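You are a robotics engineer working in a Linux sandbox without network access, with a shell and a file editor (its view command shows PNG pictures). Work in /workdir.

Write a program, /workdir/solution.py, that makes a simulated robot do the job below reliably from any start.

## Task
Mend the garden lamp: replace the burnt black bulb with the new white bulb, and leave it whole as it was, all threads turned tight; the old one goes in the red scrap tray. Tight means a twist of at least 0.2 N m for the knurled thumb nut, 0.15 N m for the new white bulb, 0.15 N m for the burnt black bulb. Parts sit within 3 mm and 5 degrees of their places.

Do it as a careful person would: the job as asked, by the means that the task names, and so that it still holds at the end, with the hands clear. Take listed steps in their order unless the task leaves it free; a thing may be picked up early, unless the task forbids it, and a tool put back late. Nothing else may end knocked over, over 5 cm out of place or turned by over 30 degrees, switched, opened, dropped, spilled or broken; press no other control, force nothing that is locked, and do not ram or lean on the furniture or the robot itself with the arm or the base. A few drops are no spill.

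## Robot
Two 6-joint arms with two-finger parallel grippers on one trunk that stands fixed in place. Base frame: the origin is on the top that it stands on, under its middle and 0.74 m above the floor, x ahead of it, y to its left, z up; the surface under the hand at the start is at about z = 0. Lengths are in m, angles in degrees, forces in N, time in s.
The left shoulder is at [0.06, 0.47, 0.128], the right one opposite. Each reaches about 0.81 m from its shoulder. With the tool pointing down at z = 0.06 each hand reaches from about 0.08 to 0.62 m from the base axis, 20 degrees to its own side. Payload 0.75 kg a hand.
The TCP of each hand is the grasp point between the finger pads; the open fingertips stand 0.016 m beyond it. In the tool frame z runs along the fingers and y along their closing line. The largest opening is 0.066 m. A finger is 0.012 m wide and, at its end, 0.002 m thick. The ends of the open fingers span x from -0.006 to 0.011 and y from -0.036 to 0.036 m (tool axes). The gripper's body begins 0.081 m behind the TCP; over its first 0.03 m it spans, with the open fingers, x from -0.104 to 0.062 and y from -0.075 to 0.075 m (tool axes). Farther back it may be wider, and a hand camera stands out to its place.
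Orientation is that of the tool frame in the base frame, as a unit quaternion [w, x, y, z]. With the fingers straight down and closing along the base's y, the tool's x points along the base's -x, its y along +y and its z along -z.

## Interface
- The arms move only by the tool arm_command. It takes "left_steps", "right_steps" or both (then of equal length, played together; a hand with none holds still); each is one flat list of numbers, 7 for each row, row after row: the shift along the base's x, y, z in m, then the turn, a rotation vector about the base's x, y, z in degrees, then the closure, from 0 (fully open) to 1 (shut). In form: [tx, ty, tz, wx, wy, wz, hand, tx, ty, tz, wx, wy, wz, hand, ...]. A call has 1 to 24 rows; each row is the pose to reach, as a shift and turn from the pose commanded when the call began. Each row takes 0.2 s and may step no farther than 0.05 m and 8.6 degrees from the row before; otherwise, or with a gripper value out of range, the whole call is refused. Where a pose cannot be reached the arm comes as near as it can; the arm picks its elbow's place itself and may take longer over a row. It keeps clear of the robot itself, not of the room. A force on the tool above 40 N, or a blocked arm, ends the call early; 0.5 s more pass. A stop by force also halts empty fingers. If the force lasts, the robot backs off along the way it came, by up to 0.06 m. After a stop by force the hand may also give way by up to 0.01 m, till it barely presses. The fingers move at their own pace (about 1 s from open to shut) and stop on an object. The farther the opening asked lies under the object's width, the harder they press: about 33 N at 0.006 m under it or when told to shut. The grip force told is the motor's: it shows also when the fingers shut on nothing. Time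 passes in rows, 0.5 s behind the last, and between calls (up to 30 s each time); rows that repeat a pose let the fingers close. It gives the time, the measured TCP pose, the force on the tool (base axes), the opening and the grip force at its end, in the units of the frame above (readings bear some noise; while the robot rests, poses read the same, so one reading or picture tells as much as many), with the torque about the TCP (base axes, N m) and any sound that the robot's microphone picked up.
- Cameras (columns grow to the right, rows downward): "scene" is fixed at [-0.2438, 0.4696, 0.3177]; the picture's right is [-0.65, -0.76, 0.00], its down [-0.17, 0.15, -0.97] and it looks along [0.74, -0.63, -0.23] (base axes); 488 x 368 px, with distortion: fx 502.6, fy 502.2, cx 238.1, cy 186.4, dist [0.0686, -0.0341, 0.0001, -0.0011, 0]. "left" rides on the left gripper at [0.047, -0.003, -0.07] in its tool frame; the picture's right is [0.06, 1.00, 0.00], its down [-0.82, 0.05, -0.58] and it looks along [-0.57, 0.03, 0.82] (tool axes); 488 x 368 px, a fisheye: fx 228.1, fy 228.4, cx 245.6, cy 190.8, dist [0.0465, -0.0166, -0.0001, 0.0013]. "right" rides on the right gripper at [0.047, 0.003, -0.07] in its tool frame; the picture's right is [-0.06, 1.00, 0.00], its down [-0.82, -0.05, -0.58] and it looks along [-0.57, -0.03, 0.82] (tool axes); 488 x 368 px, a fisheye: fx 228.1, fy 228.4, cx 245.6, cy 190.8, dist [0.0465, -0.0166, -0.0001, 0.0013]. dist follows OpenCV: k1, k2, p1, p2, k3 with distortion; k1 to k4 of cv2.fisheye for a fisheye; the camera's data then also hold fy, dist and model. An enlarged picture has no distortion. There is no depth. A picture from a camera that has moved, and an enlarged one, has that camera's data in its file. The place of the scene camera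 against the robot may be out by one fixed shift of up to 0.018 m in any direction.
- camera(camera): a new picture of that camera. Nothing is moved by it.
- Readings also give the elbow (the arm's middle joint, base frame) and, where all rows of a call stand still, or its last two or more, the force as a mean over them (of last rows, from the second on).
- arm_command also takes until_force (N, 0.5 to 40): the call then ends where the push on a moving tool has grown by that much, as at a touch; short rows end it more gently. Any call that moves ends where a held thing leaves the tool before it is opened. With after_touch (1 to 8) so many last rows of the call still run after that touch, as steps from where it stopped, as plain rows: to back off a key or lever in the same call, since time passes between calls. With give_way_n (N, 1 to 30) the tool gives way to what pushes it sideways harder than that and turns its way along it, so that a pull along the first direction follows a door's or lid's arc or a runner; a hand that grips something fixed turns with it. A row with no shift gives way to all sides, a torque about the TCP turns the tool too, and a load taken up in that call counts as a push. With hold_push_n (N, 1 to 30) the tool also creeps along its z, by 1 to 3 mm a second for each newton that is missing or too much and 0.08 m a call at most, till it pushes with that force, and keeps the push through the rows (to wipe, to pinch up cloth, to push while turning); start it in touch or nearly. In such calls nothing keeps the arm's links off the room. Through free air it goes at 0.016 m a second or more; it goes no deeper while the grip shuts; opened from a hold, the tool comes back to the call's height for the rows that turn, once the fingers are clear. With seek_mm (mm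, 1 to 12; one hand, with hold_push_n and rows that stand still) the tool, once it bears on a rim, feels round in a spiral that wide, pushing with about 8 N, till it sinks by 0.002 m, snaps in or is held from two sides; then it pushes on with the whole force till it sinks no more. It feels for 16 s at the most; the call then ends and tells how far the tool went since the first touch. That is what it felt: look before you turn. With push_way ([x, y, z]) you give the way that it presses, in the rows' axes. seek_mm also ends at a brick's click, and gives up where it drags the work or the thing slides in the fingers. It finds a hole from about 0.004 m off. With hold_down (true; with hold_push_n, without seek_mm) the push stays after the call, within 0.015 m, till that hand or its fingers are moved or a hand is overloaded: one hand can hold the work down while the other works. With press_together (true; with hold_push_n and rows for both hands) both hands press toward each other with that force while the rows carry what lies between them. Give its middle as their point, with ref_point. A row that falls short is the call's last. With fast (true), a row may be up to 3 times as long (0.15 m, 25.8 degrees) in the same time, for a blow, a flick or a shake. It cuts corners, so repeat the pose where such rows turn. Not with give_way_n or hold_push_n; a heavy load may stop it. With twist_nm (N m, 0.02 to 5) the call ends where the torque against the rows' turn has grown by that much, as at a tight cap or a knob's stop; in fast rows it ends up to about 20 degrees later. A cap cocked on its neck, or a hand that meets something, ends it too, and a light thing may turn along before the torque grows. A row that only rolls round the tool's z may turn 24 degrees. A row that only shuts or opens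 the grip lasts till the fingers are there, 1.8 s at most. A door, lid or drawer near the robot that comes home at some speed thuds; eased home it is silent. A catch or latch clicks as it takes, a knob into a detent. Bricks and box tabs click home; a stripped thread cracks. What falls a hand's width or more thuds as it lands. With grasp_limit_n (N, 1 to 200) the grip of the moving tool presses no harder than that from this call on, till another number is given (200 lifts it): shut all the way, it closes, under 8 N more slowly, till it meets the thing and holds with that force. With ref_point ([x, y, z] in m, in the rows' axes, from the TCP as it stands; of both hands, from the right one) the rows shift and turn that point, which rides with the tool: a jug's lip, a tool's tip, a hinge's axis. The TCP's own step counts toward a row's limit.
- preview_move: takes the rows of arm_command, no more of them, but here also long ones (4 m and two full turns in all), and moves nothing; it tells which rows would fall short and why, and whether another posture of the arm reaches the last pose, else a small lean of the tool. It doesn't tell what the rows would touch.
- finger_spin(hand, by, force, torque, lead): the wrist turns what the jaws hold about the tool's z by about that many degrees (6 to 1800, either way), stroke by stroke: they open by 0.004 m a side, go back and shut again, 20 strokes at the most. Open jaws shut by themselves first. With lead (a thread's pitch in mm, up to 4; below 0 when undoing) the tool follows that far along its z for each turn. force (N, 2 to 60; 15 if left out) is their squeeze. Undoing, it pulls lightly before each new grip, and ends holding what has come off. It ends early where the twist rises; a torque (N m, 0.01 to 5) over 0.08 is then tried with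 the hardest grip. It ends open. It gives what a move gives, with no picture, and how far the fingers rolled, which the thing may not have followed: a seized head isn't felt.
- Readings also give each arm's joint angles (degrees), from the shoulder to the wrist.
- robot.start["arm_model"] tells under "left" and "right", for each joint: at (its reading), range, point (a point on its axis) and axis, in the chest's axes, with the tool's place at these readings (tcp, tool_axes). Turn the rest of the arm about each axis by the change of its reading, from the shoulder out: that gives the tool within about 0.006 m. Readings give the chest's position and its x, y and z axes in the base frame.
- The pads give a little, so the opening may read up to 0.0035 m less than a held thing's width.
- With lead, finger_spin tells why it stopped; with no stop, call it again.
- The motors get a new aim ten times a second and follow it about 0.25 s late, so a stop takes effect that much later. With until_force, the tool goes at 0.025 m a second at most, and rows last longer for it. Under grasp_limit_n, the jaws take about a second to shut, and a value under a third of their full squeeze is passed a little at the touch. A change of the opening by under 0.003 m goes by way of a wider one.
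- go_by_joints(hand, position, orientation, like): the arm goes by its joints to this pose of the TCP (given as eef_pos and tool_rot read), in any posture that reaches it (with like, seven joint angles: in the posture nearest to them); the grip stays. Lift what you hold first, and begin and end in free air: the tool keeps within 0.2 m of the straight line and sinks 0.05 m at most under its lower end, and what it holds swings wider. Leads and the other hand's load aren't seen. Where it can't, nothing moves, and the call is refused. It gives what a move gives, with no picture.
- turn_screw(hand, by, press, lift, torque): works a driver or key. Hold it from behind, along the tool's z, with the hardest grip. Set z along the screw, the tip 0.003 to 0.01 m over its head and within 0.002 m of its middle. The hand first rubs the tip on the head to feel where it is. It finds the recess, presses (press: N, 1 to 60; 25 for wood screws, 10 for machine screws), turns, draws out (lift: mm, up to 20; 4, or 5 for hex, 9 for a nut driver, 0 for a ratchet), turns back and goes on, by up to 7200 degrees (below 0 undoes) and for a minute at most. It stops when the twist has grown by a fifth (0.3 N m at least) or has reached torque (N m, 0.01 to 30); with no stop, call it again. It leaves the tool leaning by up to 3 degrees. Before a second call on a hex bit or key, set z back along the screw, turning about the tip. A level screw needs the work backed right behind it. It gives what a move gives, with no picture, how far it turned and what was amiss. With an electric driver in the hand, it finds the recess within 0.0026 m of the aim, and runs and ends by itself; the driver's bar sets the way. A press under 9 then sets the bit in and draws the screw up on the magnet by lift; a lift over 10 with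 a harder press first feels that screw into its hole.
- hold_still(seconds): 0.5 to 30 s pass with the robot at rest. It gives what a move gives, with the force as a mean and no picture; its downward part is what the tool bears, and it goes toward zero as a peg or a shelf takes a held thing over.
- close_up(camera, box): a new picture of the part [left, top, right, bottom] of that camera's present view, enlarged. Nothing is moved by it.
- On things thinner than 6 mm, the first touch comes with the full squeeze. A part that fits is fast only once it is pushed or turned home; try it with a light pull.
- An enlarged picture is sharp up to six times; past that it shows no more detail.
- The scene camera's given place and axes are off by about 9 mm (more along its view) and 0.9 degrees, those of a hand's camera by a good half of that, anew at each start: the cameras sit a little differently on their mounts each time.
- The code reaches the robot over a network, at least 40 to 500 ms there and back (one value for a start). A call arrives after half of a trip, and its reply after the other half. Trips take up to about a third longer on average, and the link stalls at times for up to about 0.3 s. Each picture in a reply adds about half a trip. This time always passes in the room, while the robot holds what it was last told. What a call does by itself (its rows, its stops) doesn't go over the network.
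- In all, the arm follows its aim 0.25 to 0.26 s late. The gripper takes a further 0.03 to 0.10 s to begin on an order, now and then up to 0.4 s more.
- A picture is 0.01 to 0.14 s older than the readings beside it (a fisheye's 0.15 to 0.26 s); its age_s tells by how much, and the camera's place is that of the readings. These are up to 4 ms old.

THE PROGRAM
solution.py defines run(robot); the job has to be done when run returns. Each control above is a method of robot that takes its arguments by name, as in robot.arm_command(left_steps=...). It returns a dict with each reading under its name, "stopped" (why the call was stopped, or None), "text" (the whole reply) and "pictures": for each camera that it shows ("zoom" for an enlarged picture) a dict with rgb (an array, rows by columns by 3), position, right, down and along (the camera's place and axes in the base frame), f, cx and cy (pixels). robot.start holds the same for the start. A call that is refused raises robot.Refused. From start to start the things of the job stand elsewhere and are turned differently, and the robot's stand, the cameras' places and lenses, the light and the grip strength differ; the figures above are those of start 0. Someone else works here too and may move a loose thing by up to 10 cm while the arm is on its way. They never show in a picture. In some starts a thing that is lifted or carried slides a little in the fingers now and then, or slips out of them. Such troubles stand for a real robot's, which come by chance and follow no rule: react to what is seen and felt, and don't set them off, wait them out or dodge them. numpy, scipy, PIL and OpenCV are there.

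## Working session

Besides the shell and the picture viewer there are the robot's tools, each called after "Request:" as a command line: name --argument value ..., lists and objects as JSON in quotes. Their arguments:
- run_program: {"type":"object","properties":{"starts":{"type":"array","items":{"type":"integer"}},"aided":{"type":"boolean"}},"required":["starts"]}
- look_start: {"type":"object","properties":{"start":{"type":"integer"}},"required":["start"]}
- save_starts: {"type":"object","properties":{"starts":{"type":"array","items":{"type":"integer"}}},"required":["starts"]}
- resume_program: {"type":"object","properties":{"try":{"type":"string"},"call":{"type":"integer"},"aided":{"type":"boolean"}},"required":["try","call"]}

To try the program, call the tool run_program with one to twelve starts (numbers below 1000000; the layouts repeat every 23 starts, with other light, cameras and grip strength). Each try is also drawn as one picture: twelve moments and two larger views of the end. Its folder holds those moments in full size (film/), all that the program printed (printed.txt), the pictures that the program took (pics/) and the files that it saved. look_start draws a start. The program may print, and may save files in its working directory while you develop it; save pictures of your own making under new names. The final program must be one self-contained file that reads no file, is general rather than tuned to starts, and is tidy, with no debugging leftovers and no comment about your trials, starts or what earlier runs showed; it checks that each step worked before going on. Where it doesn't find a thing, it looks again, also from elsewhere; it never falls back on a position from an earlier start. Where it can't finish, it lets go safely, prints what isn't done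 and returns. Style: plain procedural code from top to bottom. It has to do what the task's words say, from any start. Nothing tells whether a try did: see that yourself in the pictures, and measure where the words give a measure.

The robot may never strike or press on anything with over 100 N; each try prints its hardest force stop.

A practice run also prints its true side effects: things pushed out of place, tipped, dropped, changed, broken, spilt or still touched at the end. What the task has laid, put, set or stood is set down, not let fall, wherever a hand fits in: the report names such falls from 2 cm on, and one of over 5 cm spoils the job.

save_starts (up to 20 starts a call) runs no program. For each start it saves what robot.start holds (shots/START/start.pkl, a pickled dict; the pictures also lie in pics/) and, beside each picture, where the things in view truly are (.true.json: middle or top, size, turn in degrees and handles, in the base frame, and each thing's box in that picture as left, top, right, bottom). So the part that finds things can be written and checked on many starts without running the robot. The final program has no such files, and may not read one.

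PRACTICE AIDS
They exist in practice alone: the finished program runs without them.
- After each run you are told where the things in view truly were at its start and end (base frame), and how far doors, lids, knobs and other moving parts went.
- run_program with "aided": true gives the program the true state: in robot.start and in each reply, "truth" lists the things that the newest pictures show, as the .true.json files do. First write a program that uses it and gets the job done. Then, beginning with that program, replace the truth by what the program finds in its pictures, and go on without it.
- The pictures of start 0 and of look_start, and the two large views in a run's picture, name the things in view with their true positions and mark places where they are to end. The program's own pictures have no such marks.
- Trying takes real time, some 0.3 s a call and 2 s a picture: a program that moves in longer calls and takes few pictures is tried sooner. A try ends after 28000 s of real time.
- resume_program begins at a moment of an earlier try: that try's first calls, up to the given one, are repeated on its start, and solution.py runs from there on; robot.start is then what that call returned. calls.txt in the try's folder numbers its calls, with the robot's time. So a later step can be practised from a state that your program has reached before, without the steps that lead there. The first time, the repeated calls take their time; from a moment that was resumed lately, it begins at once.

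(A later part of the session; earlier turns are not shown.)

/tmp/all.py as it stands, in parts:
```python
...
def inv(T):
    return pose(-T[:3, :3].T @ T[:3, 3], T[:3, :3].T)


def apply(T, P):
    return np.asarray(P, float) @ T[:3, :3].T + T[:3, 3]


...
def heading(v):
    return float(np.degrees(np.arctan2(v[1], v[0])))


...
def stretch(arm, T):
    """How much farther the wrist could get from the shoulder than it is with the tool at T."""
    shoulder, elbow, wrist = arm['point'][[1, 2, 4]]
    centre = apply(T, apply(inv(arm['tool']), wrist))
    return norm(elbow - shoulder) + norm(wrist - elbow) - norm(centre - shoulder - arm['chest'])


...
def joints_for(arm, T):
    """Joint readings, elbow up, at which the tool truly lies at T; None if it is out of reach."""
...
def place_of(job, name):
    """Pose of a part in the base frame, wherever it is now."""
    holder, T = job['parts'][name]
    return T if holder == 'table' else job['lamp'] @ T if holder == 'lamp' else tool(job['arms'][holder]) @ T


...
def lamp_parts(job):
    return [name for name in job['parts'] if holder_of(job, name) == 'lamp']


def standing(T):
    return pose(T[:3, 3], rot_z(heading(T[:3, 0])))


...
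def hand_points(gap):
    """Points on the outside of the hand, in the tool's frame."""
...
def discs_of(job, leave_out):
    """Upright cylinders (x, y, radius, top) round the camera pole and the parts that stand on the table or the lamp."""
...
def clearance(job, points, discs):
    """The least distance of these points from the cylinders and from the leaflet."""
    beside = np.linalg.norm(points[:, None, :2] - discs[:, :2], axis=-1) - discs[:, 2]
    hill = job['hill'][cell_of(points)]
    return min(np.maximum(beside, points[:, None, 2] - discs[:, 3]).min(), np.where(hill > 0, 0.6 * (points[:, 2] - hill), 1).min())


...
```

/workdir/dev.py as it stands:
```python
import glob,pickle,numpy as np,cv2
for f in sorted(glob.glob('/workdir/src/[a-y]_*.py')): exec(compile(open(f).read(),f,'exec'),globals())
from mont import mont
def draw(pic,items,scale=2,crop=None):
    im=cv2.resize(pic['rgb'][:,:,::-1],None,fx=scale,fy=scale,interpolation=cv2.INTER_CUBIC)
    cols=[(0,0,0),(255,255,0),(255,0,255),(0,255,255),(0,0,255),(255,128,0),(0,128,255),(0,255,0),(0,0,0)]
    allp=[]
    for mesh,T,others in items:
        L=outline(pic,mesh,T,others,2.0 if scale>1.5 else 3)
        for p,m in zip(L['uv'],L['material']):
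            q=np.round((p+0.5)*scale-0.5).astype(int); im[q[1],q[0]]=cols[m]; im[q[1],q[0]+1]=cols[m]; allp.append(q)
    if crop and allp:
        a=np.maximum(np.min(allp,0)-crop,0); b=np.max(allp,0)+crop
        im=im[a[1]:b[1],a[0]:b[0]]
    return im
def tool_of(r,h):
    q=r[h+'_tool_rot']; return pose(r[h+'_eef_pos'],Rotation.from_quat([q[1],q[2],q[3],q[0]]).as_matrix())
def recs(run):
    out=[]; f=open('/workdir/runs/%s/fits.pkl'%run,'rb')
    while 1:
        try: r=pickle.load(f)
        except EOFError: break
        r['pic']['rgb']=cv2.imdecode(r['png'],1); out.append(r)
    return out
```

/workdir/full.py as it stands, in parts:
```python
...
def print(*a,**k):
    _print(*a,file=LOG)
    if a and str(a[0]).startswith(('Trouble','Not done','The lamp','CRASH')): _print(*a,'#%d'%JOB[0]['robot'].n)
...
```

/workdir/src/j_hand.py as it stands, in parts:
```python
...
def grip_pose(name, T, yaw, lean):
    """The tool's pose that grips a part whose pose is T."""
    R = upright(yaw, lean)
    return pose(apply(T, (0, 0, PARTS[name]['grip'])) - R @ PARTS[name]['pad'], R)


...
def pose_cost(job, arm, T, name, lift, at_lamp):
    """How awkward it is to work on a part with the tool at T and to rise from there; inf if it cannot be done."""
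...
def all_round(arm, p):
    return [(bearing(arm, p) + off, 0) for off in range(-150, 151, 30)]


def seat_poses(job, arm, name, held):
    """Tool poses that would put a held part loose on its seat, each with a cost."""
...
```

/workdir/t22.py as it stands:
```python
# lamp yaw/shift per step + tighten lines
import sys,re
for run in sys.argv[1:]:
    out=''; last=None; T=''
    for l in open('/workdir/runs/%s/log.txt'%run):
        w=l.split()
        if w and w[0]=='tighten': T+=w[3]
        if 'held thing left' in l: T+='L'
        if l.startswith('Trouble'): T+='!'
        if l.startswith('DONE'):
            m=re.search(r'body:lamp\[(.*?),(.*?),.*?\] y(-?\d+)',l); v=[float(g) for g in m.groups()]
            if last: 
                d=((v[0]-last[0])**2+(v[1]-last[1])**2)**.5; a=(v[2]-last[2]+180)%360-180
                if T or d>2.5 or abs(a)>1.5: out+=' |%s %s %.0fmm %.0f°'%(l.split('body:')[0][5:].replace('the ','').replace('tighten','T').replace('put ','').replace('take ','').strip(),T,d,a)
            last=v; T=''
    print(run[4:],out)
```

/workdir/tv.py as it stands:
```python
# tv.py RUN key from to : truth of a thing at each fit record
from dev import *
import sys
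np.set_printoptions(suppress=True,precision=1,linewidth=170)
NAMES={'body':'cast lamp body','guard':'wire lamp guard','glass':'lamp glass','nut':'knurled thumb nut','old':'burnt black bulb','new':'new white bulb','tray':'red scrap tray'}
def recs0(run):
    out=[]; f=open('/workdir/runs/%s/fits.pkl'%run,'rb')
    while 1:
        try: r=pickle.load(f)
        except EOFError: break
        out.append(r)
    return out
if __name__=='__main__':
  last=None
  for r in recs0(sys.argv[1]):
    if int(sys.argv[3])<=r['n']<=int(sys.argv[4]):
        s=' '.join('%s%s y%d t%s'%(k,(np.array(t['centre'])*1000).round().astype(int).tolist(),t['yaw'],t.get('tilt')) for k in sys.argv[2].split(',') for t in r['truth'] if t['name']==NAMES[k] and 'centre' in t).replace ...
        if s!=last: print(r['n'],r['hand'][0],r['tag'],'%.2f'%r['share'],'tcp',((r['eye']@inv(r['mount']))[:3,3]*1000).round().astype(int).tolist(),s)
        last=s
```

Request:
run_program --starts '[46,58,63,64,53,59,47,48,49,50,51,57]' --aided true

```text
start 46: the program ran to its end; ended at 1375 s after 792 calls; force stops 0; side effects: none; picture: runs/035_start46/film.png
truly, at the start (base frame, m): cast lamp body middle [0.371, -0.11, 0.024], turned -123.0 degrees; lamp glass middle [0.365, -0.108, 0.064], turned -123.0 degrees; wire lamp guard middle [0.365, -0.108, 0.078], turned -123.0 degrees; new white bulb middle [0.157, 0.06, 0.038], turned -25.0 degrees; knurled thumb nut middle [0.401, -0.052, 0.04], turned -123.0 degrees; knurled thumb nut middle [0.329, -0.163, 0.04], turned -123.0 degrees; burnt black bulb middle [0.365, -0.108, 0.059], turned -123.0 degrees; red scrap tray top [0.32, -0.32, 0.004], turned -90.0 degrees; bulb block middle [0.33, 0.195, 0.014], turned -90.0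 degrees; leaflet middle [0.583, 0.012, 0.133], turned -92.0 degrees; red scrap tray middle [0.32, -0.32, 0.015], turned -90.0 degrees; blue cartridge fuse middle [0.38, 0.372, 0.03], turned -90.0 degrees; green cartridge fuse middle [0.38, 0.413, 0.03], turned -90.0 degrees; porcelain screw cap middle [0.293, 0.443, 0.019], turned -90.0 degrees; grey cartridge fuse middle [0.38, 0.454, 0.03], turned -90.0 degrees
truly, at the end (base frame, m): cast lamp body middle [0.367, -0.111, 0.024], turned -124.0 degrees; lamp glass middle [0.361, -0.11, 0.064], turned -124.0 degrees; wire lamp guard middle [0.361, -0.11, 0.078], turned -124.0 degrees; new white bulb middle [0.361, -0.109, 0.059], turned 78.0 degrees; knurled thumb nut middle [0.397, -0.054, 0.041], turned -73.0 degrees; knurled thumb nut middle [0.324, -0.164, 0.04], turned -71.0 degrees; burnt black bulb middle [0.317, -0.335, 0.023], turned 0.0 degrees; red scrap tray top [0.32, -0.32, 0.004], turned -90.0 degrees; porcelain screw cap middle [0.293, 0.443, 0.019], turned -90.0 degrees; porcelain screw cap middle [0.225, 0.477, 0.019], turned -90.0 degrees; porcelain screw cap middle [0.293, 0.511, 0.019], turned -90.0 degrees; grey cartridge fuse middle [0.38, 0.454, 0.03], turned -90.0 degrees; green cartridge fuse middle [0.38, 0.413, 0.03], turned -90.0 degrees; yellow cartridge fuse middle [0.38, 0.495, 0.03], turned -90.0 degrees; blue cartridge fuse middle [0.38, 0.372, 0.03], turned -90.0 degrees; fuse rack middle [0.38, 0.454, 0.015], turned -90.0 degrees
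The lamp is mended. #792
steps 15 calls 792 sim 1375.2 real 2282

start 58: the program ran to its end; ended at 1610 s after 809 calls; force stops 0; side effects: none; picture: runs/035_start58/film.png
truly, at the start (base frame, m): cast lamp body middle [0.32, -0.082, 0.024], turned -136.0 degrees; lamp glass middle [0.315, -0.078, 0.064], turned -136.0 degrees; wire lamp guard middle [0.315, -0.078, 0.078], turned -136.0 degrees; new white bulb middle [0.408, 0.09, 0.038], turned -37.0 degrees; knurled thumb nut middle [0.362, -0.033, 0.04], turned -136.0 degrees; knurled thumb nut middle [0.267, -0.124, 0.04], turned -136.0 degrees; burnt black bulb middle [0.315, -0.078, 0.059], turned -136.0 degrees; red scrap tray top [0.32, -0.32, 0.004], turned -90.0 degrees; red scrap tray middle [0.32, -0.32, 0.015], turned -90.0 degrees; bulb block middle [0.33, 0.195, 0.014], turned -90.0 degrees; leaflet middle [0.627, 0.02, 0.133], turned -91.0 degrees; blue cartridge fuse middle [0.38, 0.372, 0.03], turned -90.0 degrees; green cartridge fuse middle [0.38, 0.413, 0.03], turned -90.0 degrees
truly, at the end (base frame, m): cast lamp body middle [0.316, -0.095, 0.024], turned -144.0 degrees; lamp glass middle [0.311, -0.09, 0.064], turned -144.0 degrees; wire lamp guard middle [0.312, -0.09, 0.078], turned -145.0 degrees; new white bulb middle [0.312, -0.091, 0.059], turned 118.0 degrees; knurled thumb nut middle [0.365, -0.052, 0.04], turned -157.0 degrees; knurled thumb nut middle [0.258, -0.129, 0.041], turned -75.0 degrees; burnt black bulb middle [0.319, -0.337, 0.023], turned 8.0 degrees; red scrap tray top [0.32, -0.32, 0.004], turned -90.0 degrees; porcelain screw cap middle [0.293, 0.443, 0.019], turned -90.0 degrees; porcelain screw cap middle [0.225,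 0.477, 0.019], turned -90.0 degrees; porcelain screw cap middle [0.293, 0.511, 0.019], turned -90.0 degrees; grey cartridge fuse middle [0.38, 0.454, 0.03], turned -90.0 degrees; porcelain screw cap middle [0.225, 0.545, 0.019], turned -90.0 degrees; green cartridge fuse middle [0.38, 0.413, 0.03], turned -90.0 degrees; yellow cartridge fuse middle [0.38, 0.495, 0.03], turned -90.0 degrees; blue cartridge fuse middle [0.38, 0.372, 0.03], turned -90.0 degrees
The lamp is mended. #809
steps 15 calls 809 sim 1610.1 real 2325

start 63: the program ran to its end; ended at 1529 s after 738 calls; force stops 0; side effects: none; picture: runs/035_start63/film.png
truly, at the start (base frame, m): cast lamp body middle [0.162, -0.06, 0.024], turned -86.0 degrees; lamp glass middle [0.155, -0.061, 0.064], turned -86.0 degrees; wire lamp guard middle [0.155, -0.061, 0.078], turned -86.0 degrees; new white bulb middle [0.402, 0.091, 0.038], turned 101.0 degrees; knurled thumb nut middle [0.151, 0.005, 0.04], turned -86.0 degrees; knurled thumb nut middle [0.16, -0.127, 0.04], turned -86.0 degrees; burnt black bulb middle [0.155, -0.061, 0.059], turned -86.0 degrees; red scrap tray top [0.414, -0.081, 0.004], turned 0.0 degrees; bulb block middle [0.33, 0.195, 0.014], turned -90.0 degrees; red scrap tray middle [0.414, -0.081, 0.015], turned 0.0 degrees; leaflet middle [0.606, -0.094, 0.133], turned -88.0 degrees; blue cartridge fuse middle [0.38, 0.372, 0.03], turned -90.0 degrees; green cartridge fuse middle [0.38, 0.413, 0.03], turned -90.0 degrees; porcelain screw cap middle [0.293, 0.443, 0.019], turned -90.0 degrees; grey cartridge fuse middle [0.38, 0.454, 0.03], turned -90.0 degrees; fuse rack middle [0.38, 0.454, 0.015], turned -90.0 degrees
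truly, at the end (base frame, m): cast lamp body middle [0.16, -0.059, 0.024], turned -87.0 degrees; lamp glass middle [0.154, -0.06, 0.064], turned -87.0 degrees; wire lamp guard middle [0.153, -0.06, 0.078], turned -87.0 degrees; new white bulb middle [0.154, -0.061, 0.059], turned -107.0 degrees; knurled thumb nut middle [0.15, 0.005, 0.04], turned 71.0 degrees; knurled thumb nut middle [0.157, -0.127, 0.041], turned -102.0 degrees; burnt black bulb middle [0.393, -0.082, 0.023], turned -108.0 degrees; red scrap tray top [0.414, -0.081, 0.004], turned 0.0 degrees; porcelain screw cap middle [0.293, 0.443, 0.019], turned -90.0 degrees; porcelain screw cap middle [0.225, 0.477, 0.019], turned -90.0 degrees; porcelain screw cap middle [0.293, 0.511, 0.019], turned -90.0 degrees; grey cartridge fuse middle [0.38, 0.454, 0.03], turned -90.0 degrees; green cartridge fuse middle [0.38, 0.413, 0.03], turned -90.0 degrees; yellow cartridge fuse middle [0.38, 0.495, 0.03], turned -90.0 degrees; blue cartridge fuse middle [0.38, 0.372, 0.03], turned -90.0 degrees; porcelain screw cap middle [0.225, 0.545, 0.019], turned -90.0 degrees
The lamp is mended. #738
steps 15 calls 738 sim 1529.1 real 2332

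start 64: the program ran to its end; ended at 1330 s after 790 calls; force stops 0; side effects: none; picture: runs/035_start64/film.png
truly, at the start (base frame, m): cast lamp body middle [0.193, 0.066, 0.024], turned -110.0 degrees; lamp glass middle [0.186, 0.067, 0.064], turned -110.0 degrees; wire lamp guard middle [0.186, 0.067, 0.078], turned -110.0 degrees; new white bulb middle [0.329, -0.082, 0.038], turned -63.0 degrees; knurled thumb nut middle [0.209, 0.129, 0.04], turned -110.0 degrees; knurled thumb nut middle [0.163, 0.005, 0.04], turned -110.0 degrees; burnt black bulb middle [0.186, 0.067, 0.059], turned -110.0 degrees; red scrap tray top [0.32, -0.32, 0.004], turned -90.0 degrees; bulb block middle [0.33, 0.195, 0.014], turned -90.0 degrees; blue cartridge fuse middle [0.38, 0.372, 0.03], turned -90.0 degrees; leaflet middle [0.528, -0.033, 0.133], turned -95.0 degrees; green cartridge fuse middle [0.38, 0.413, 0.03], turned -90.0 degrees; red scrap tray middle [0.32, -0.32, 0.015], turned -90.0 degrees; grey cartridge fuse middle [0.38, 0.454, 0.03], turned -90.0 degrees; porcelain screw cap middle [0.293, 0.443, 0.019], turned -90.0 degrees; fuse rack middle [0.38, 0.454, 0.015], turned -90.0 degrees
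truly, at the end (base frame, m): cast lamp body middle [0.192, 0.065, 0.024], turned -112.0 degrees; lamp glass middle [0.186, 0.068, 0.064], turned -112.0 degrees; wire lamp guard middle [0.185, 0.066, 0.078], turned -112.0 degrees; new white bulb middle [0.185, 0.067, 0.059], turned 145.0 degrees; knurled thumb nut middle [0.21, 0.128, 0.041], turned -100.0 degrees; knurled thumb nut middle [0.161, 0.006, 0.04], turned 123.0 degrees; burnt black bulb middle [0.307, -0.316, 0.023], turned -121.0 degrees; red scrap tray top [0.32, -0.32, 0.004], turned -90.0 degrees; porcelain screw cap middle [0.293, 0.443, 0.019], turned -90.0 degrees; porcelain screw cap middle [0.225, 0.477, 0.019], turned -90.0 degrees; porcelain screw cap middle [0.293, 0.511, 0.019], turned -90.0 degrees; grey cartridge fuse middle [0.38, 0.454, 0.03], turned -90.0 degrees; green cartridge fuse middle [0.38, 0.413, 0.03], turned -90.0 degrees; yellow cartridge fuse middle [0.38, 0.495, 0.03], turned -90.0 degrees; blue cartridge fuse middle [0.38, 0.372, 0.03], turned -90.0 degrees; porcelain screw cap middle [0.225, 0.545, 0.019], turned -90.0 degrees
The lamp is mended. #790
steps 15 calls 790 sim 1329.7 real 2160

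start 53: the program ran to its end; ended at 945 s after 550 calls; force stops 0; side effects: none; picture: runs/035_start53/film.png
truly, at the start (base frame, m): cast lamp body middle [0.37, -0.106, 0.024], turned -94.0 degrees; lamp glass middle [0.364, -0.106, 0.064], turned -94.0 degrees; wire lamp guard middle [0.364, -0.106, 0.078], turned -94.0 degrees; new white bulb middle [0.24, 0.02, 0.038], turned 35.0 degrees; knurled thumb nut middle [0.369, -0.04, 0.04], turned -94.0 degrees; knurled thumb nut middle [0.359, -0.172, 0.04], turned -94.0 degrees; burnt black bulb middle [0.364, -0.106, 0.059], turned -94.0 degrees; red scrap tray top [0.32, -0.37, 0.004], turned -90.0 degrees; bulb block middle [0.33, 0.145, 0.014], turned -90.0 degrees; red scrap tray middle [0.32, -0.37, 0.015], turned -90.0 degrees; blue cartridge fuse middle [0.38, 0.322, 0.03], turned -90.0 degrees; leaflet middle [0.583, -0.217, 0.133], turned -78.0 degrees; green cartridge fuse middle [0.38, 0.363, 0.03], turned -90.0 degrees; porcelain screw cap middle [0.293, 0.393, 0.019], turned -90.0 degrees; grey cartridge fuse middle [0.38, 0.404, 0.03], turned -90.0 degrees; fuse rack middle [0.38, 0.404, 0.015], turned -90.0 degrees
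truly, at the end (base frame, m): cast lamp body middle [0.369, -0.106, 0.024], turned -94.0 degrees; lamp glass middle [0.363, -0.107, 0.064], turned -94.0 degrees; wire lamp guard middle [0.363, -0.106, 0.078], turned -94.0 degrees; new white bulb middle [0.363, -0.106, 0.059], turned -159.0 degrees; knurled thumb nut middle [0.211, -0.051, 0.008], turned 142.0 degrees; knurled thumb nut middle [0.229, -0.218, 0.008], turned 130.0 degrees; burnt black bulb middle [0.321, -0.37, 0.023], turned -128.0 degrees; red scrap tray top [0.32, -0.37, 0.004], turned -90.0 degrees; porcelain screw cap middle [0.293, 0.461, 0.019], turned -90.0 degrees; porcelain screw cap middle [0.225, 0.427, 0.019], turned -90.0 degrees; porcelain screw cap middle [0.293, 0.393, 0.019], turned -90.0 degrees; porcelain screw cap middle [0.225, 0.495, 0.019], turned -90.0 degrees; yellow cartridge fuse middle [0.38, 0.445, 0.03], turned -90.0 degrees; grey cartridge fuse middle [0.38, 0.404, 0.03], turned -90.0 degrees; red cartridge fuse middle [0.38, 0.486, 0.03], turned -90.0 degrees; red scrap tray middle [0.32, -0.37, 0.015], turned -90.0 degrees
Trouble while trying to put the nut a on: the right arm was stopped on its way #543
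Trouble while trying to put the nut a on: the nut a has left the hand #547
Trouble while trying to put the nut a on: no arm can carry the nut a #548
Trouble while trying to put the nut a on: no arm can carry the nut a #548
Trouble while trying to put the nut a on: no arm can carry the nut a #548
Not done: put the nut a on; put the nut b on; tighten the nut b; tighten the nut a; take the hands away #550
steps 11 calls 550 sim 944.6 real 1440

start 59: the program ran to its end; ended at 1263 s after 786 calls; force stops 0; side effects: none; picture: runs/035_start59/film.png
truly, at the start (base frame, m): cast lamp body middle [0.355, -0.116, 0.024], turned -71.0 degrees; lamp glass middle [0.349, -0.119, 0.064], turned -71.0 degrees; wire lamp guard middle [0.349, -0.119, 0.078], turned -71.0 degrees; new white bulb middle [0.202, -0.046, 0.038], turned 9.0 degrees; knurled thumb nut middle [0.327, -0.057, 0.04], turned -71.0 degrees; knurled thumb nut middle [0.371, -0.182, 0.04], turned -71.0 degrees; burnt black bulb middle [0.349, -0.119, 0.059], turned -71.0 degrees; red scrap tray top [0.32, -0.32, 0.004], turned -90.0 degrees; red scrap tray middle [0.32, -0.32, 0.015], turned -90.0 degrees; bulb block middle [0.33, 0.195, 0.014], turned -90.0 degrees; leaflet middle [0.576, -0.182, 0.133], turned -96.0 degrees; blue cartridge fuse middle [0.38, 0.372, 0.03], turned -90.0 degrees; green cartridge fuse middle [0.38, 0.413, 0.03], turned -90.0 degrees
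truly, at the end (base frame, m): cast lamp body middle [0.351, -0.119, 0.024], turned -71.0 degrees; lamp glass middle [0.345, -0.122, 0.064], turned -73.0 degrees; wire lamp guard middle [0.345, -0.121, 0.078], turned -71.0 degrees; new white bulb middle [0.345, -0.122, 0.059], turned 127.0 degrees; knurled thumb nut middle [0.324, -0.059, 0.04], turned 19.0 degrees; knurled thumb nut middle [0.367, -0.184, 0.041], turned -3.0 degrees; burnt black bulb middle [0.297, -0.335, 0.023], turned -11.0 degrees; red scrap tray top [0.32, -0.32, 0.004], turned -90.0 degrees; porcelain screw cap middle [0.293, 0.443, 0.019], turned -90.0 degrees; porcelain screw cap middle [0.225, 0.477, 0.019], turned -90.0 degrees; porcelain screw cap middle [0.293, 0.511, 0.019], turned -90.0 degrees; grey cartridge fuse middle [0.38, 0.454, 0.03], turned -90.0 degrees; green cartridge fuse middle [0.38, 0.413, 0.03], turned -90.0 degrees; yellow cartridge fuse middle [0.38, 0.495, 0.03], turned -90.0 degrees; blue cartridge fuse middle [0.38, 0.372, 0.03], turned -90.0 degrees; porcelain screw cap middle [0.225, 0.545, 0.019], turned -90.0 degrees
The lamp is mended. #786
steps 15 calls 786 sim 1262.7 real 2196

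start 47: the program ran to its end; ended at 1338 s after 757 calls; force stops 0; side effects: none; picture: runs/035_start47/film.png
truly, at the start (base frame, m): cast lamp body middle [0.238, -0.014, 0.024], turned -114.0 degrees; lamp glass middle [0.232, -0.012, 0.064], turned -114.0 degrees; wire lamp guard middle [0.232, -0.012, 0.078], turned -114.0 degrees; new white bulb middle [0.405, -0.007, 0.038], turned -73.0 degrees; knurled thumb nut middle [0.259, 0.048, 0.04], turned -114.0 degrees; knurled thumb nut middle [0.205, -0.072, 0.04], turned -114.0 degrees; burnt black bulb middle [0.232, -0.012, 0.059], turned -114.0 degrees; red scrap tray top [0.32, -0.32, 0.004], turned -90.0 degrees; bulb block middle [0.33, 0.195, 0.014], turned -90.0 degrees; red scrap tray middle [0.32, -0.32, 0.015], turned -90.0 degrees; leaflet middle [0.579, 0.054, 0.133], turned -83.0 degrees; blue cartridge fuse middle [0.38, 0.372, 0.03], turned -90.0 degrees; green cartridge fuse middle [0.38, 0.413, 0.03], turned -90.0 degrees
truly, at the end (base frame, m): cast lamp body middle [0.237, -0.017, 0.024], turned -116.0 degrees; lamp glass middle [0.231, -0.016, 0.064], turned -116.0 degrees; wire lamp guard middle [0.231, -0.016, 0.078], turned -116.0 degrees; new white bulb middle [0.231, -0.015, 0.059], turned 139.0 degrees; knurled thumb nut middle [0.26, 0.044, 0.041], turned 15.0 degrees; knurled thumb nut middle [0.202, -0.074, 0.04], turned 160.0 degrees; burnt black bulb middle [0.315, -0.33, 0.023], turned 6.0 degrees; red scrap tray top [0.32, -0.32, 0.004], turned -90.0 degrees; blue cartridge fuse middle [0.38, 0.372, 0.03], turned -90.0 degrees; fuse rack middle [0.38, 0.454, 0.015], turned -90.0 degrees; red scrap tray middle [0.32, -0.32, 0.015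], turned -90.0 degrees; bulb block middle [0.33, 0.195, 0.014], turned -90.0 degrees; grey wash tub middle [0.195, -0.805, 0.023], turned -90.0 degrees
The lamp is mended. #757
steps 15 calls 757 sim 1337.4 real 2141

start 48: the program ran to its end; ended at 1314 s after 772 calls; force stops 0; side effects: none; picture: runs/035_start48/film.png
truly, at the start (base frame, m): cast lamp body middle [0.234, -0.081, 0.024], turned -84.0 degrees; lamp glass middle [0.228, -0.082, 0.064], turned -84.0 degrees; wire lamp guard middle [0.228, -0.082, 0.078], turned -84.0 degrees; new white bulb middle [0.362, -0.05, 0.038], turned -39.0 degrees; knurled thumb nut middle [0.221, -0.017, 0.04], turned -84.0 degrees; knurled thumb nut middle [0.234, -0.148, 0.04], turned -84.0 degrees; burnt black bulb middle [0.228, -0.082, 0.059], turned -84.0 degrees; red scrap tray top [0.32, -0.32, 0.004], turned -90.0 degrees; grey cartridge fuse middle [0.38, 0.454, 0.03], turned -90.0 degrees; yellow cartridge fuse middle [0.38, 0.495, 0.03], turned -90.0 degrees; green cartridge fuse middle [0.38, 0.413, 0.03], turned -90.0 degrees; red cartridge fuse middle [0.38, 0.536, 0.03], turned -90.0 degrees; fuse rack middle [0.38, 0.454, 0.015], turned -90.0 degrees; blue cartridge fuse middle [0.38, 0.372, 0.03], turned -90.0 degrees; porcelain screw cap middle [0.293, 0.443, 0.019], turned -90.0 degrees; porcelain screw cap middle [0.293, 0.511, 0.019], turned -90.0 degrees
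truly, at the end (base frame, m): cast lamp body middle [0.23, -0.083, 0.024], turned -86.0 degrees; lamp glass middle [0.223, -0.085, 0.064], turned -88.0 degrees; wire lamp guard middle [0.223, -0.084, 0.078], turned -86.0 degrees; new white bulb middle [0.223, -0.084, 0.059], turned 140.0 degrees; knurled thumb nut middle [0.219, -0.019, 0.04], turned -28.0 degrees; knurled thumb nut middle [0.228, -0.15, 0.041], turned -39.0 degrees; burnt black bulb middle [0.315, -0.334, 0.023], turned 2.0 degrees; red scrap tray top [0.32, -0.32, 0.004], turned -90.0 degrees; porcelain screw cap middle [0.293, 0.443, 0.019], turned -90.0 degrees; porcelain screw cap middle [0.225, 0.477, 0.019], turned -90.0 degrees; porcelain screw cap middle [0.293, 0.511, 0.019], turned -90.0 degrees; grey cartridge fuse middle [0.38, 0.454, 0.03], turned -90.0 degrees; green cartridge fuse middle [0.38, 0.413, 0.03], turned -90.0 degrees; porcelain screw cap middle [0.225, 0.545, 0.019], turned -90.0 degrees; yellow cartridge fuse middle [0.38, 0.495, 0.03], turned -90.0 degrees; blue cartridge fuse middle [0.38, 0.372, 0.03], turned -90.0 degrees
The lamp is mended. #772
steps 15 calls 772 sim 1313.4 real 2071

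start 49: the program ran to its end; ended at 1451 s after 839 calls; force stops 0; side effects: none; picture: runs/035_start49/film.png
truly, at the start (base frame, m): cast lamp body middle [0.264, -0.105, 0.024], turned -162.0 degrees; lamp glass middle [0.261, -0.099, 0.064], turned -162.0 degrees; wire lamp guard middle [0.261, -0.099, 0.078], turned -162.0 degrees; new white bulb middle [0.251, 0.077, 0.038], turned 99.0 degrees; knurled thumb nut middle [0.324, -0.078, 0.04], turned -162.0 degrees; knurled thumb nut middle [0.198, -0.12, 0.04], turned -162.0 degrees; burnt black bulb middle [0.261, -0.099, 0.059], turned -162.0 degrees; red scrap tray top [0.32, -0.37, 0.004], turned -90.0 degrees; bulb block middle [0.33, 0.145, 0.014], turned -90.0 degrees; red scrap tray middle [0.32, -0.37, 0.015], turned -90.0 degrees; leaflet middle [0.53, -0.2, 0.133], turned -86.0 degrees; blue cartridge fuse middle [0.38, 0.322, 0.03], turned -90.0 degrees; green cartridge fuse middle [0.38, 0.363, 0.03], turned -90.0 degrees; porcelain screw cap middle [0.293, 0.393, 0.019], turned -90.0 degrees
truly, at the end (base frame, m): cast lamp body middle [0.262, -0.12, 0.024], turned -174.0 degrees; lamp glass middle [0.259, -0.114, 0.064], turned -174.0 degrees; wire lamp guard middle [0.259, -0.115, 0.078], turned -174.0 degrees; new white bulb middle [0.26, -0.114, 0.059], turned -97.0 degrees; knurled thumb nut middle [0.326, -0.107, 0.041], turned -14.0 degrees; knurled thumb nut middle [0.194, -0.12, 0.04], turned -72.0 degrees; burnt black bulb middle [0.321, -0.372, 0.023], turned -143.0 degrees; red scrap tray top [0.32, -0.37, 0.004], turned -90.0 degrees; porcelain screw cap middle [0.293, 0.461, 0.019], turned -90.0 degrees; porcelain screw cap middle [0.225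, 0.427, 0.019], turned -90.0 degrees; porcelain screw cap middle [0.293, 0.393, 0.019], turned -90.0 degrees; porcelain screw cap middle [0.225, 0.495, 0.019], turned -90.0 degrees; yellow cartridge fuse middle [0.38, 0.445, 0.03], turned -90.0 degrees; grey cartridge fuse middle [0.38, 0.404, 0.03], turned -90.0 degrees; red cartridge fuse middle [0.38, 0.486, 0.03], turned -90.0 degrees; red scrap tray middle [0.32, -0.37, 0.015], turned -90.0 degrees
The lamp is mended. #839
steps 15 calls 839 sim 1450.6 real 2397

start 50: the program ran to its end; ended at 1171 s after 771 calls; force stops 0; side effects: none; picture: runs/035_start50/film.png
truly, at the start (base frame, m): cast lamp body middle [0.314, -0.093, 0.024], turned -70.0 degrees; lamp glass middle [0.308, -0.096, 0.064], turned -70.0 degrees; wire lamp guard middle [0.308, -0.096, 0.078], turned -70.0 degrees; new white bulb middle [0.487, 0.094, 0.038], turned 47.0 degrees; knurled thumb nut middle [0.286, -0.034, 0.04], turned -70.0 degrees; knurled thumb nut middle [0.331, -0.158, 0.04], turned -70.0 degrees; burnt black bulb middle [0.308, -0.096, 0.059], turned -70.0 degrees; red scrap tray top [0.32, -0.32, 0.004], turned -90.0 degrees; bulb block middle [0.33, 0.195, 0.014], turned -90.0 degrees; red scrap tray middle [0.32, -0.32, 0.015], turned -90.0 degrees; leaflet middle [0.59, -0.169, 0.133], turned -93.0 degrees; blue cartridge fuse middle [0.38, 0.372, 0.03], turned -90.0 degrees; green cartridge fuse middle [0.38, 0.413, 0.03], turned -90.0 degrees
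truly, at the end (base frame, m): cast lamp body middle [0.299, -0.096, 0.024], turned -81.0 degrees; lamp glass middle [0.293, -0.098, 0.064], turned -82.0 degrees; wire lamp guard middle [0.293, -0.097, 0.078], turned -81.0 degrees; new white bulb middle [0.293, -0.097, 0.059], turned -170.0 degrees; knurled thumb nut middle [0.395, 0.025, 0.008], turned 96.0 degrees; knurled thumb nut middle [0.303, -0.163, 0.042], turned 82.0 degrees; burnt black bulb middle [0.317, -0.334, 0.023], turned -1.0 degrees; red scrap tray top [0.32, -0.32, 0.004], turned -90.0 degrees; porcelain screw cap middle [0.293, 0.443, 0.019], turned -90.0 degrees; porcelain screw cap middle [0.293, 0.511, 0.019], turned -90.0 degrees; grey cartridge fuse middle [0.38, 0.454, 0.03], turned -90.0 degrees; green cartridge fuse middle [0.38, 0.413, 0.03], turned -90.0 degrees; yellow cartridge fuse middle [0.38, 0.495, 0.03], turned -90.0 degrees; blue cartridge fuse middle [0.38, 0.372, 0.03], turned -90.0 degrees; porcelain screw cap middle [0.225, 0.545, 0.019], turned -90.0 degrees; fuse rack middle [0.38, 0.454, 0.015], turned -90.0 degrees
Trouble while trying to take the nut b off: the nut b does not come off #259
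Trouble while trying to put the nut b on: no arm can carry the nut b #768
Trouble while trying to put the nut b on: no arm can carry the nut b #768
Trouble while trying to put the nut b on: no arm can carry the nut b #768
Trouble while trying to put the nut b on: no arm can carry the nut b #768
Trouble while trying to put the nut b on: no arm can carry the nut b #768
Not done: put the nut b on; tighten the nut b; tighten the nut a; take the hands away #771
steps 12 calls 771 sim 1170.5 real 1795

start 51: the program ran to its end; ended at 1427 s after 826 calls; force stops 0; side effects: none; picture: runs/035_start51/film.png
truly, at the start (base frame, m): cast lamp body middle [0.314, -0.004, 0.024], turned -82.0 degrees; lamp glass middle [0.307, -0.005, 0.064], turned -82.0 degrees; wire lamp guard middle [0.307, -0.005, 0.078], turned -82.0 degrees; new white bulb middle [0.258, 0.205, 0.038], turned 78.0 degrees; knurled thumb nut middle [0.298, 0.06, 0.04], turned -82.0 degrees; knurled thumb nut middle [0.317, -0.071, 0.04], turned -82.0 degrees; burnt black bulb middle [0.307, -0.005, 0.059], turned -82.0 degrees; red scrap tray top [0.32, -0.32, 0.004], turned -90.0 degrees; bulb block middle [0.313, 0.22, 0.014], turned -111.0 degrees; red scrap tray middle [0.32, -0.32, 0.015], turned -90.0 degrees; leaflet middle [0.622, -0.083, 0.133], turned -87.0 degrees; blue cartridge fuse middle [0.38, 0.372, 0.03], turned -90.0 degrees; green cartridge fuse middle [0.38, 0.413, 0.03], turned -90.0 degrees; porcelain screw cap middle [0.293, 0.443, 0.019], turned -90.0 degrees; grey cartridge fuse middle [0.38, 0.454, 0.03], turned -90.0 degrees; fuse rack middle [0.38, 0.454, 0.015], turned -90.0 degrees
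truly, at the end (base frame, m): cast lamp body middle [0.306, 0.0, 0.024], turned -86.0 degrees; lamp glass middle [0.3, -0.002, 0.064], turned -86.0 degrees; wire lamp guard middle [0.299, 0.0, 0.078], turned -86.0 degrees; new white bulb middle [0.3, -0.001, 0.059], turned -133.0 degrees; knurled thumb nut middle [0.295, 0.065, 0.04], turned 116.0 degrees; knurled thumb nut middle [0.305, -0.067, 0.041], turned -47.0 degrees; burnt black bulb middle [0.34, -0.335, 0.023], turned 9.0 degrees; red scrap tray top [0.32, -0.32, 0.004], turned -90.0 degrees; porcelain screw cap middle [0.293, 0.443, 0.019], turned -90.0 degrees; porcelain screw cap middle [0.225, 0.477, 0.019], turned -90.0 degrees; porcelain screw cap middle [0.293, 0.511, 0.019], turned -90.0 degrees; grey cartridge fuse middle [0.38, 0.454, 0.03], turned -90.0 degrees; green cartridge fuse middle [0.38, 0.413, 0.03], turned -90.0 degrees; porcelain screw cap middle [0.225, 0.545, 0.019], turned -90.0 degrees; yellow cartridge fuse middle [0.38, 0.495, 0.03], turned -90.0 degrees; blue cartridge fuse middle [0.38, 0.372, 0.03], turned -90.0 degrees
The lamp is mended. #826
steps 15 calls 826 sim 1426.7 real 2306

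start 57: the program ran to its end; ended at 1335 s after 807 calls; force stops 0; side effects: none; picture: runs/035_start57/film.png
truly, at the start (base frame, m): cast lamp body middle [0.351, -0.029, 0.024], turned -56.0 degrees; lamp glass middle [0.346, -0.034, 0.064], turned -56.0 degrees; wire lamp guard middle [0.346, -0.034, 0.078], turned -56.0 degrees; new white bulb middle [0.248, 0.129, 0.038], turned -29.0 degrees; knurled thumb nut middle [0.309, 0.021, 0.04], turned -56.0 degrees; knurled thumb nut middle [0.383, -0.088, 0.04], turned -56.0 degrees; burnt black bulb middle [0.346, -0.034, 0.059], turned -56.0 degrees; red scrap tray top [0.32, -0.32, 0.004], turned -90.0 degrees; bulb block middle [0.33, 0.195, 0.014], turned -90.0 degrees; red scrap tray middle [0.32, -0.32, 0.015], turned -90.0 degrees; leaflet middle [0.597, 0.013, 0.133], turned -90.0 degrees; blue cartridge fuse middle [0.38, 0.372, 0.03], turned -90.0 degrees; green cartridge fuse middle [0.38, 0.413, 0.03], turned -90.0 degrees; porcelain screw cap middle [0.293, 0.443, 0.019], turned -90.0 degrees; grey cartridge fuse middle [0.38, 0.454, 0.03], turned -90.0 degrees; fuse rack middle [0.38, 0.454, 0.015], turned -90.0 degrees
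truly, at the end (base frame, m): cast lamp body middle [0.347, -0.036, 0.024], turned -59.0 degrees; lamp glass middle [0.341, -0.039, 0.064], turned -60.0 degrees; wire lamp guard middle [0.34, -0.039, 0.078], turned -59.0 degrees; new white bulb middle [0.341, -0.04, 0.059], turned 71.0 degrees; knurled thumb nut middle [0.307, 0.017, 0.04], turned 116.0 degrees; knurled thumb nut middle [0.376, -0.096, 0.041], turned -24.0 degrees; burnt black bulb middle [0.318, -0.335, 0.023], turned 20.0 degrees; red scrap tray top [0.32, -0.32, 0.004], turned -90.0 degrees; red scrap tray middle [0.32, -0.32, 0.015], turned -90.0 degrees; bulb block middle [0.33, 0.195, 0.014], turned -90.0 degrees; grey wash tub middle [0.195, -0.805, 0.023], turned -90.0 degrees
The lamp is mended. #807
steps 15 calls 807 sim 1335.0 real 2145
```

```bash
cd /workdir; python3 t22.py $(cd runs; ls -d 035_*); grep -v "lower" runs/035_start53/log.txt | awk '/DONE put the guard on/{f=1;next} f{print}' | head -22 | sed -e 's/guard:.*nut a/nut a/; s/tray:.*|/|/' | cut -c1-330; cat > t26.py <<'EOF'
from tv import *
n,job=pickle.load(open('runs/%s/state_%s.pkl'%(sys.argv[1],sys.argv[2]),'rb')); name=sys.argv[3]; T=standing(place_of(job,name)); print(T[:3,3]*1000,job['lamp'][:3,3]*1000,heading(job['lamp'][:3,0]))
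for arm in job['arms'].values():
    for lean in (0,9,18,27):
        cs=[pose_cost(job,arm,grip_pose(name,T,yaw,lean),name,.01,False) for yaw,_ in all_round(arm,T[:3,3])]
        held=inv(grip_pose(name,T,0,lean))@T; sp=seat_poses(job,arm,name,held)
        print(arm['hand'],lean,'pick %.1f'%min(cs),'seat',['%.0f sp%.0f room%.0f %s'%(c,1000*stretch(arm,G),1000*clearance(job,apply(G,hand_points(.036)),discs_of(job,[name,'tray']+lamp_parts(job))),'-' if joints_for(arm,G) is None else 'q%d'%joints_for(arm,G)[5]) for c,G in sp[::2]])
EOF
python3 t26.py 035_start50 t768 "nut b"; ls runs/035_start53/state_t*;  python3 t26.py 035_start53 t548 "nut a"
```

```text
start46  |nut a off  4mm 1° |new bulb in  2mm -3° |T new bulb 0012 3mm 1° |glass on  3mm 0° |T nut b 00000012 1mm 0° |T nut a 0000001010101012 1mm 1°
start47  |old bulb in tray  3mm 0° |new bulb in  4mm -1° |T new bulb 0012 1mm 0° |T nut b 00000001012 1mm -1° |T nut a 00012 2mm 0°
start48  |new bulb in  4mm -1° |T new bulb 012 1mm 0° |nut b on  2mm -2° |T nut b 12 1mm 1° |T nut a 0000101012 2mm -1°
start49  |new bulb in  10mm -9° |T new bulb 0012 1mm -1° |T nut b 00000000101001010101010100101012 2mm 0° |T nut a 0001012 1mm 0°
start50  |nut b off ! 12mm 0° |new bulb in  10mm -10° |T new bulb 0012 3mm -1° |hands away !!!!! 0mm 0°
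start51  |nut b off  2mm 2° |old bulb in tray  3mm 0° |new bulb in  7mm -5° |T new bulb 012 1mm -1° |T nut b 012 1mm 0° |T nut a 00012 0mm 0°
start53  |nut b off  3mm 0° |T new bulb 012 0mm 0° |hands away L!!!!! 0mm 0°
start57  |old bulb in tray  4mm 3° |new bulb in  2mm -2° |T new bulb 0012 2mm -3° |nut a on  1mm -2° |T nut b 00000012 1mm 0° |T nut a 00012 2mm 0°
start58  |new bulb in  4mm -3° |T new bulb 0012 0mm -1° |T nut b 000000012 0mm -1° |T nut a 12 9mm -3°
start59  |nut a off  5mm 1° |old bulb in tray  3mm 1° |new bulb in  1mm -4° |T new bulb 0012 1mm 0° |glass on  1mm 2° |nut b on  3mm -2° |T nut b 000000012 2mm 3° |T nut a 0001012 1mm -1°
start63  |T new bulb 0012 0mm 0° |T nut b 000000012 1mm 0° |T nut a 00012 1mm -1°
start64  |new bulb in  2mm -2° |T new bulb 0012 3mm 0° |glass on  3mm 0° |T nut b 000000012 1mm 0° |T nut a 000012 1mm 1°
== saved s10 call 525 t 908.0 real 1404
    fit #528 nut a 1.00 34
    fit #533 nut a 0.83 87
    fit #538 nut a 0.88 103
    fit #541 nut a 0.80 101
   #542 arm_command: stopped in row 4 (right hand): the held thing left the tool; the commanded pose is now the measured one STOP stopped in row 4 (right hand): the held 
Trouble while trying to put the nut a on: the right arm was stopped on its way
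== saved t543 call 543 t 931.2 real 1428
BACK body:lamp[360.4,-105.8,0.1] y-93 nut a:right[228.8,-222.7,67.2] y-93 nut b:table[208.4,-50.0,-0.4] y40 | body[369,-106,24] y-94 t0 guard[363,-106,78] y-94 t0 glass[363,-107,64] y-94 t0 nut[211,-51,8] y142 t0 nut[229,-218,8] y130 t0 old[321,-370,23] y-128 t78 new[363,-106,59] y-159 t0 tray[320,-370,15] y-90 t0
    fit #547 lamp 0.88 300
Trouble while trying to put the nut a on: the nut a has left the hand
== saved t547 call 547 t 936.0 real 1433
BACK body:lamp[360.3,-105.8,-0.3] y-93 nut a:table[357.3,-170.5,0.0] y-63 nut b:table[208.4,-50.0,-0.4] y40 | body[369,-106,24] y-94 t0 guard[363,-106,78] y-94 t0 glass[363,-107,64] y-94 t0 nut[211,-51,8] y142 t0 nut[229,-218,8] y130 t0 old[321,-370,23] y-128 t78 new[363,-106,59] y-159 t0 tray[320,-370,15] y-90 t0
Trouble while trying to put the nut a on: no arm can carry the nut a
== saved t548 call 548 t 939.0 real 1436
BACK body:lamp[360.3,-105.8,-0.3] y-93 nut a:table[357.3,-170.5,0.0] y-63 nut b:table[208.4,-50.0,-0.4] y40 | body[369,-106,24] y-94 t0 guard[363,-106,78] y-94 t0 glass[363,-107,64] y-94 t0 nut[211,-51,8] y142 t0 nut[229,-218,8] y130 t0 old[321,-370,23] y-128 t78 new[363,-106,59] y-159 t0
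Trouble while trying to put the nut a on: no arm can carry the nut a
== saved t548 call 548 t 939.0 real 1436
BACK body:lamp[360.3,-105.8,-0.3] y-93 nut a:table[357.3,-170.5,0.0] y-63 nut b:table[208.4,-50.0,-0.4] y40 | body[369,-106,24] y-94 t0 guard[363,-106,78] y-94 t0 glass[363,-107,64] y-94 t0 nut[211,-51,8] y142 t0 nut[229,-218,8] y130 t0 old[321,-370,23] y-128 t78 new[363,-106,59] y-159 t0
Trouble while trying to put the nut a on: no arm can carry the nut a
DONE take the hands away body:lamp[360.3,-105.8,-0.3] y-93 nut a:table[357.3,-170.5,0.0] y-63 nut b:table[208.4,-50.0,-0.4] y40 | body[369,-106,24] y-94 t0 guard[363,-106,78] y-94 t0 glass[363,-107,64] y-94 t0 nut[211,-51,8] y142 t0 nut[229,-218,8] y130 t0 old[321,-370,23] y-128 t78 new[363,-106,59] y-159 t0 tray[320,-370,15] y-
== saved s11 call 550 t 944.6 real 1440
[397.8  28.8  -5.2] [292.8 -93.8   0.3] -80.77289891436752
left 0 pick inf seat ['0 sp43 room144 q13', '1 sp43 room138 q5', '2 sp43 room134 q-2']
left 9 pick inf seat ['0 sp74 room144 q15', '1 sp75 room134 q6', '2 sp75 room126 q-2']
left 18 pick inf seat ['0 sp106 room144 q18', '1 sp107 room132 q7', '2 sp108 room121 q-3']
left 27 pick inf seat ['0 sp137 room144 q24', '1 sp140 room131 q10', '2 sp140 room117 q-3']
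right 0 pick inf seat ['1 sp96 room144 q140', '1 sp96 room138 q132', '2 sp96 room134 q124']
right 9 pick inf seat ['1 sp71 room144 q143', '1 sp73 room134 q136', '2 sp76 room126 q129']
right 18 pick inf seat ['1 sp46 room144 q145', '1 sp51 room132 q138', '2 sp57 room121 q131']
right 27 pick inf seat ['3 sp23 room144 q144', '2 sp30 room131 q138', '2 sp39 room117 q132']
runs/035_start53/state_t543.pkl
runs/035_start53/state_t547.pkl
runs/035_start53/state_t548.pkl
[ 357.3 -170.5    0. ] [ 360.3 -105.8   -0.3] -93.87897398695816
left 0 pick inf seat ['inf sp-111 room124 -', 'inf sp-111 room125 -', 'inf sp-111 room125 -']
left 9 pick inf seat ['inf sp-139 room127 -', 'inf sp-141 room127 -', 'inf sp-142 room134 -']
left 18 pick inf seat ['inf sp-166 room130 -', 'inf sp-170 room139 -', 'inf sp-172 room140 -']
left 27 pick inf seat ['inf sp-191 room142 -', 'inf sp-196 room144 -', 'inf sp-200 room144 -']
right 0 pick inf seat ['0 sp165 room124 q-41', '1 sp165 room125 q-49', '2 sp165 room125 q-57']
right 9 pick inf seat ['0 sp189 room127 q-48', '1 sp186 room127 q-57', '2 sp182 room134 q-65']
right 18 pick inf seat ['0 sp212 room130 q-58', '1 sp206 room139 q-68', '2 sp198 room140 q-76']
right 27 pick inf seat ['0 sp235 room142 q-73', '1 sp225 room144 q-82', '2 sp213 room144 q-89']
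```

```bash
cd /workdir && show(){ grep -v "lower\|fit #\|saved" runs/$1/log.txt | awk -v a="$2" -v b="$3" '$0~a{f=1;next} $0~b{if(f)exit} f{print}' | sed -e 's/keep nut ./k/' | awk '{ if($1=="k"){match($0,/\[[^]]*\]/); printf "%s%s ", substr($0,RSTART,RLENGTH), $(NF-1)} else print "\n" substr($0,1,130)}' | tr -s ' ' | grep -v '^$'; }; echo "== 48"; show 035_start48 "DONE put the nut a" "DONE tighten the nut b" | tail -14; echo "== 58";  show 035_start58 "DONE put the guard" "DONE put the nut a" | tail -5; show 035_start58 "DONE tighten the nut b" "DONE tighten the nut a"; python3 tv.py 035_start58 nut,body 780 810 | cut -c1-130
```

```text
== 48
 screw nut b 0.0075 [0.1 0.8 0. ] #646 t1062
[ 0.6 1.1 -0.3]#647 [-0.5 0.7 -0.4]#653 [0.2 0.5 1.1]#654 [-0.1 0.6 1.8]#656 [0.8 0.3 2.1]#658 [0.5 0.6 2.1]#659 [0.4 0.7 2. ]#660 [0.8 0.2 3. ]#662 [0.2 0.2 1.7]#664 [1.9 1.2 2.8]#666 [-0.7 1.1 1.7]#668 
 screw nut b 0.0032 [0.5 1. 1.3] #670 t1127
[-0.4 1.1 1.4]#671 [1.2 1.3 2.3]#676 [0.8 0.9 2.3]#677 [0.1 0.4 2.2]#678 [0.8 1.3 2.2]#679 [0.4 0.4 2.1]#680 [-0.2 -0.4 2.3]#682 
 screw nut b 0.0016 [ 1.3 -0.1 3.1] #684 t1164
DONE put the nut b on body:lamp[223.1,-85.4,-0.9] y-86 guard:lamp[223.1,-85.4,28.1] y-86 glass:lamp[223.1,-85.4,20.1] y-86 nut a:l
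[ 0.2 1.1 -1.9]#701 
 #704 arm_command: stopped in row 4 (left hand): the torque grew by the amount asked; the commanded pose is now the measured one
[-0.2 0.6 -0.8]#707 
 tighten nut b 1 #707 t1190
 #708 arm_command: stopped in row 3 (left hand): the torque grew by the amount asked; the commanded pose is now the measured one
[ 1. 0.2 -1.2]#710 
 tighten nut b 2 #710 t1195
[1.1 0.2 0.2]#712 [1.6 0.8 0.2]#714 
== 58
 screw nut a 0.007 [ 2.3 -0.2 -1.5] #632 t1197
[ 0.2 0.2 -1.5]#633 [-4.3 -0.2 3.2]#638 [-3.2 -1.1 2.2]#640 [-2.1 -0.4 2.2]#641 [-2.6 -0.2 2.6]#643 [-2.2 -0.3 2.7]#644 [-2.5 -0.1 3.2]#646 [-3.5 0. 3.3]#647 [-3.1 -0.6 3.2]#648 [-1.8 1.1 3.1]#649 [-2.2 0.1 3.9]#651 [-4.1 -0.5 3.6]#652 
 screw nut a 0.0032 [-3.2 0.6 2.5] #654 t1272
[-0.3 0.8 -1.8]#664 [-0.4 0.7 -1.2]#668 [-2.1 -0.3 0.7]#669 [-2. -0.2 0.4]#671 [-0.7 -0.4 1. ]#672 [-1.2 -0.3 1.7]#673 [-3.3 -0.3 2.5]#675 [-1. 0.1 1. ]#677 
 screw nut a 0.001 [0.1 0. 1.8] #679 t1331
[-0.4 -1.2 -1.6]#791 
 #794 arm_command: stopped in row 4 (right hand): the torque grew by the amount asked; the commanded pose is now the measured on
[-1. 0.6 -0.8]#796 
 tighten nut a 1 #796 t1582
 #797 arm_command: stopped in row 4 (right hand): the torque grew by the amount asked; the commanded pose is now the measured on
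[-1.9 1.6 -0.7]#800 
 tighten nut a 2 #800 t1588
[-0.9 -1.1 -1.2]#802 [-0.4 -1.8 -0.6]#804 
784 r lamp 0.76 tcp [366, -45, 50] nut[367,-42,40] y-154 t0 nut[264,-124,41] y-72 t0 body[320,-88,24] y-142 t0
806 r lamp 0.72 tcp [371, -46, 54] nut[365,-52,40] y-157 t0 nut[258,-129,41] y-75 t0 body[316,-95,24] y-145 t0
```

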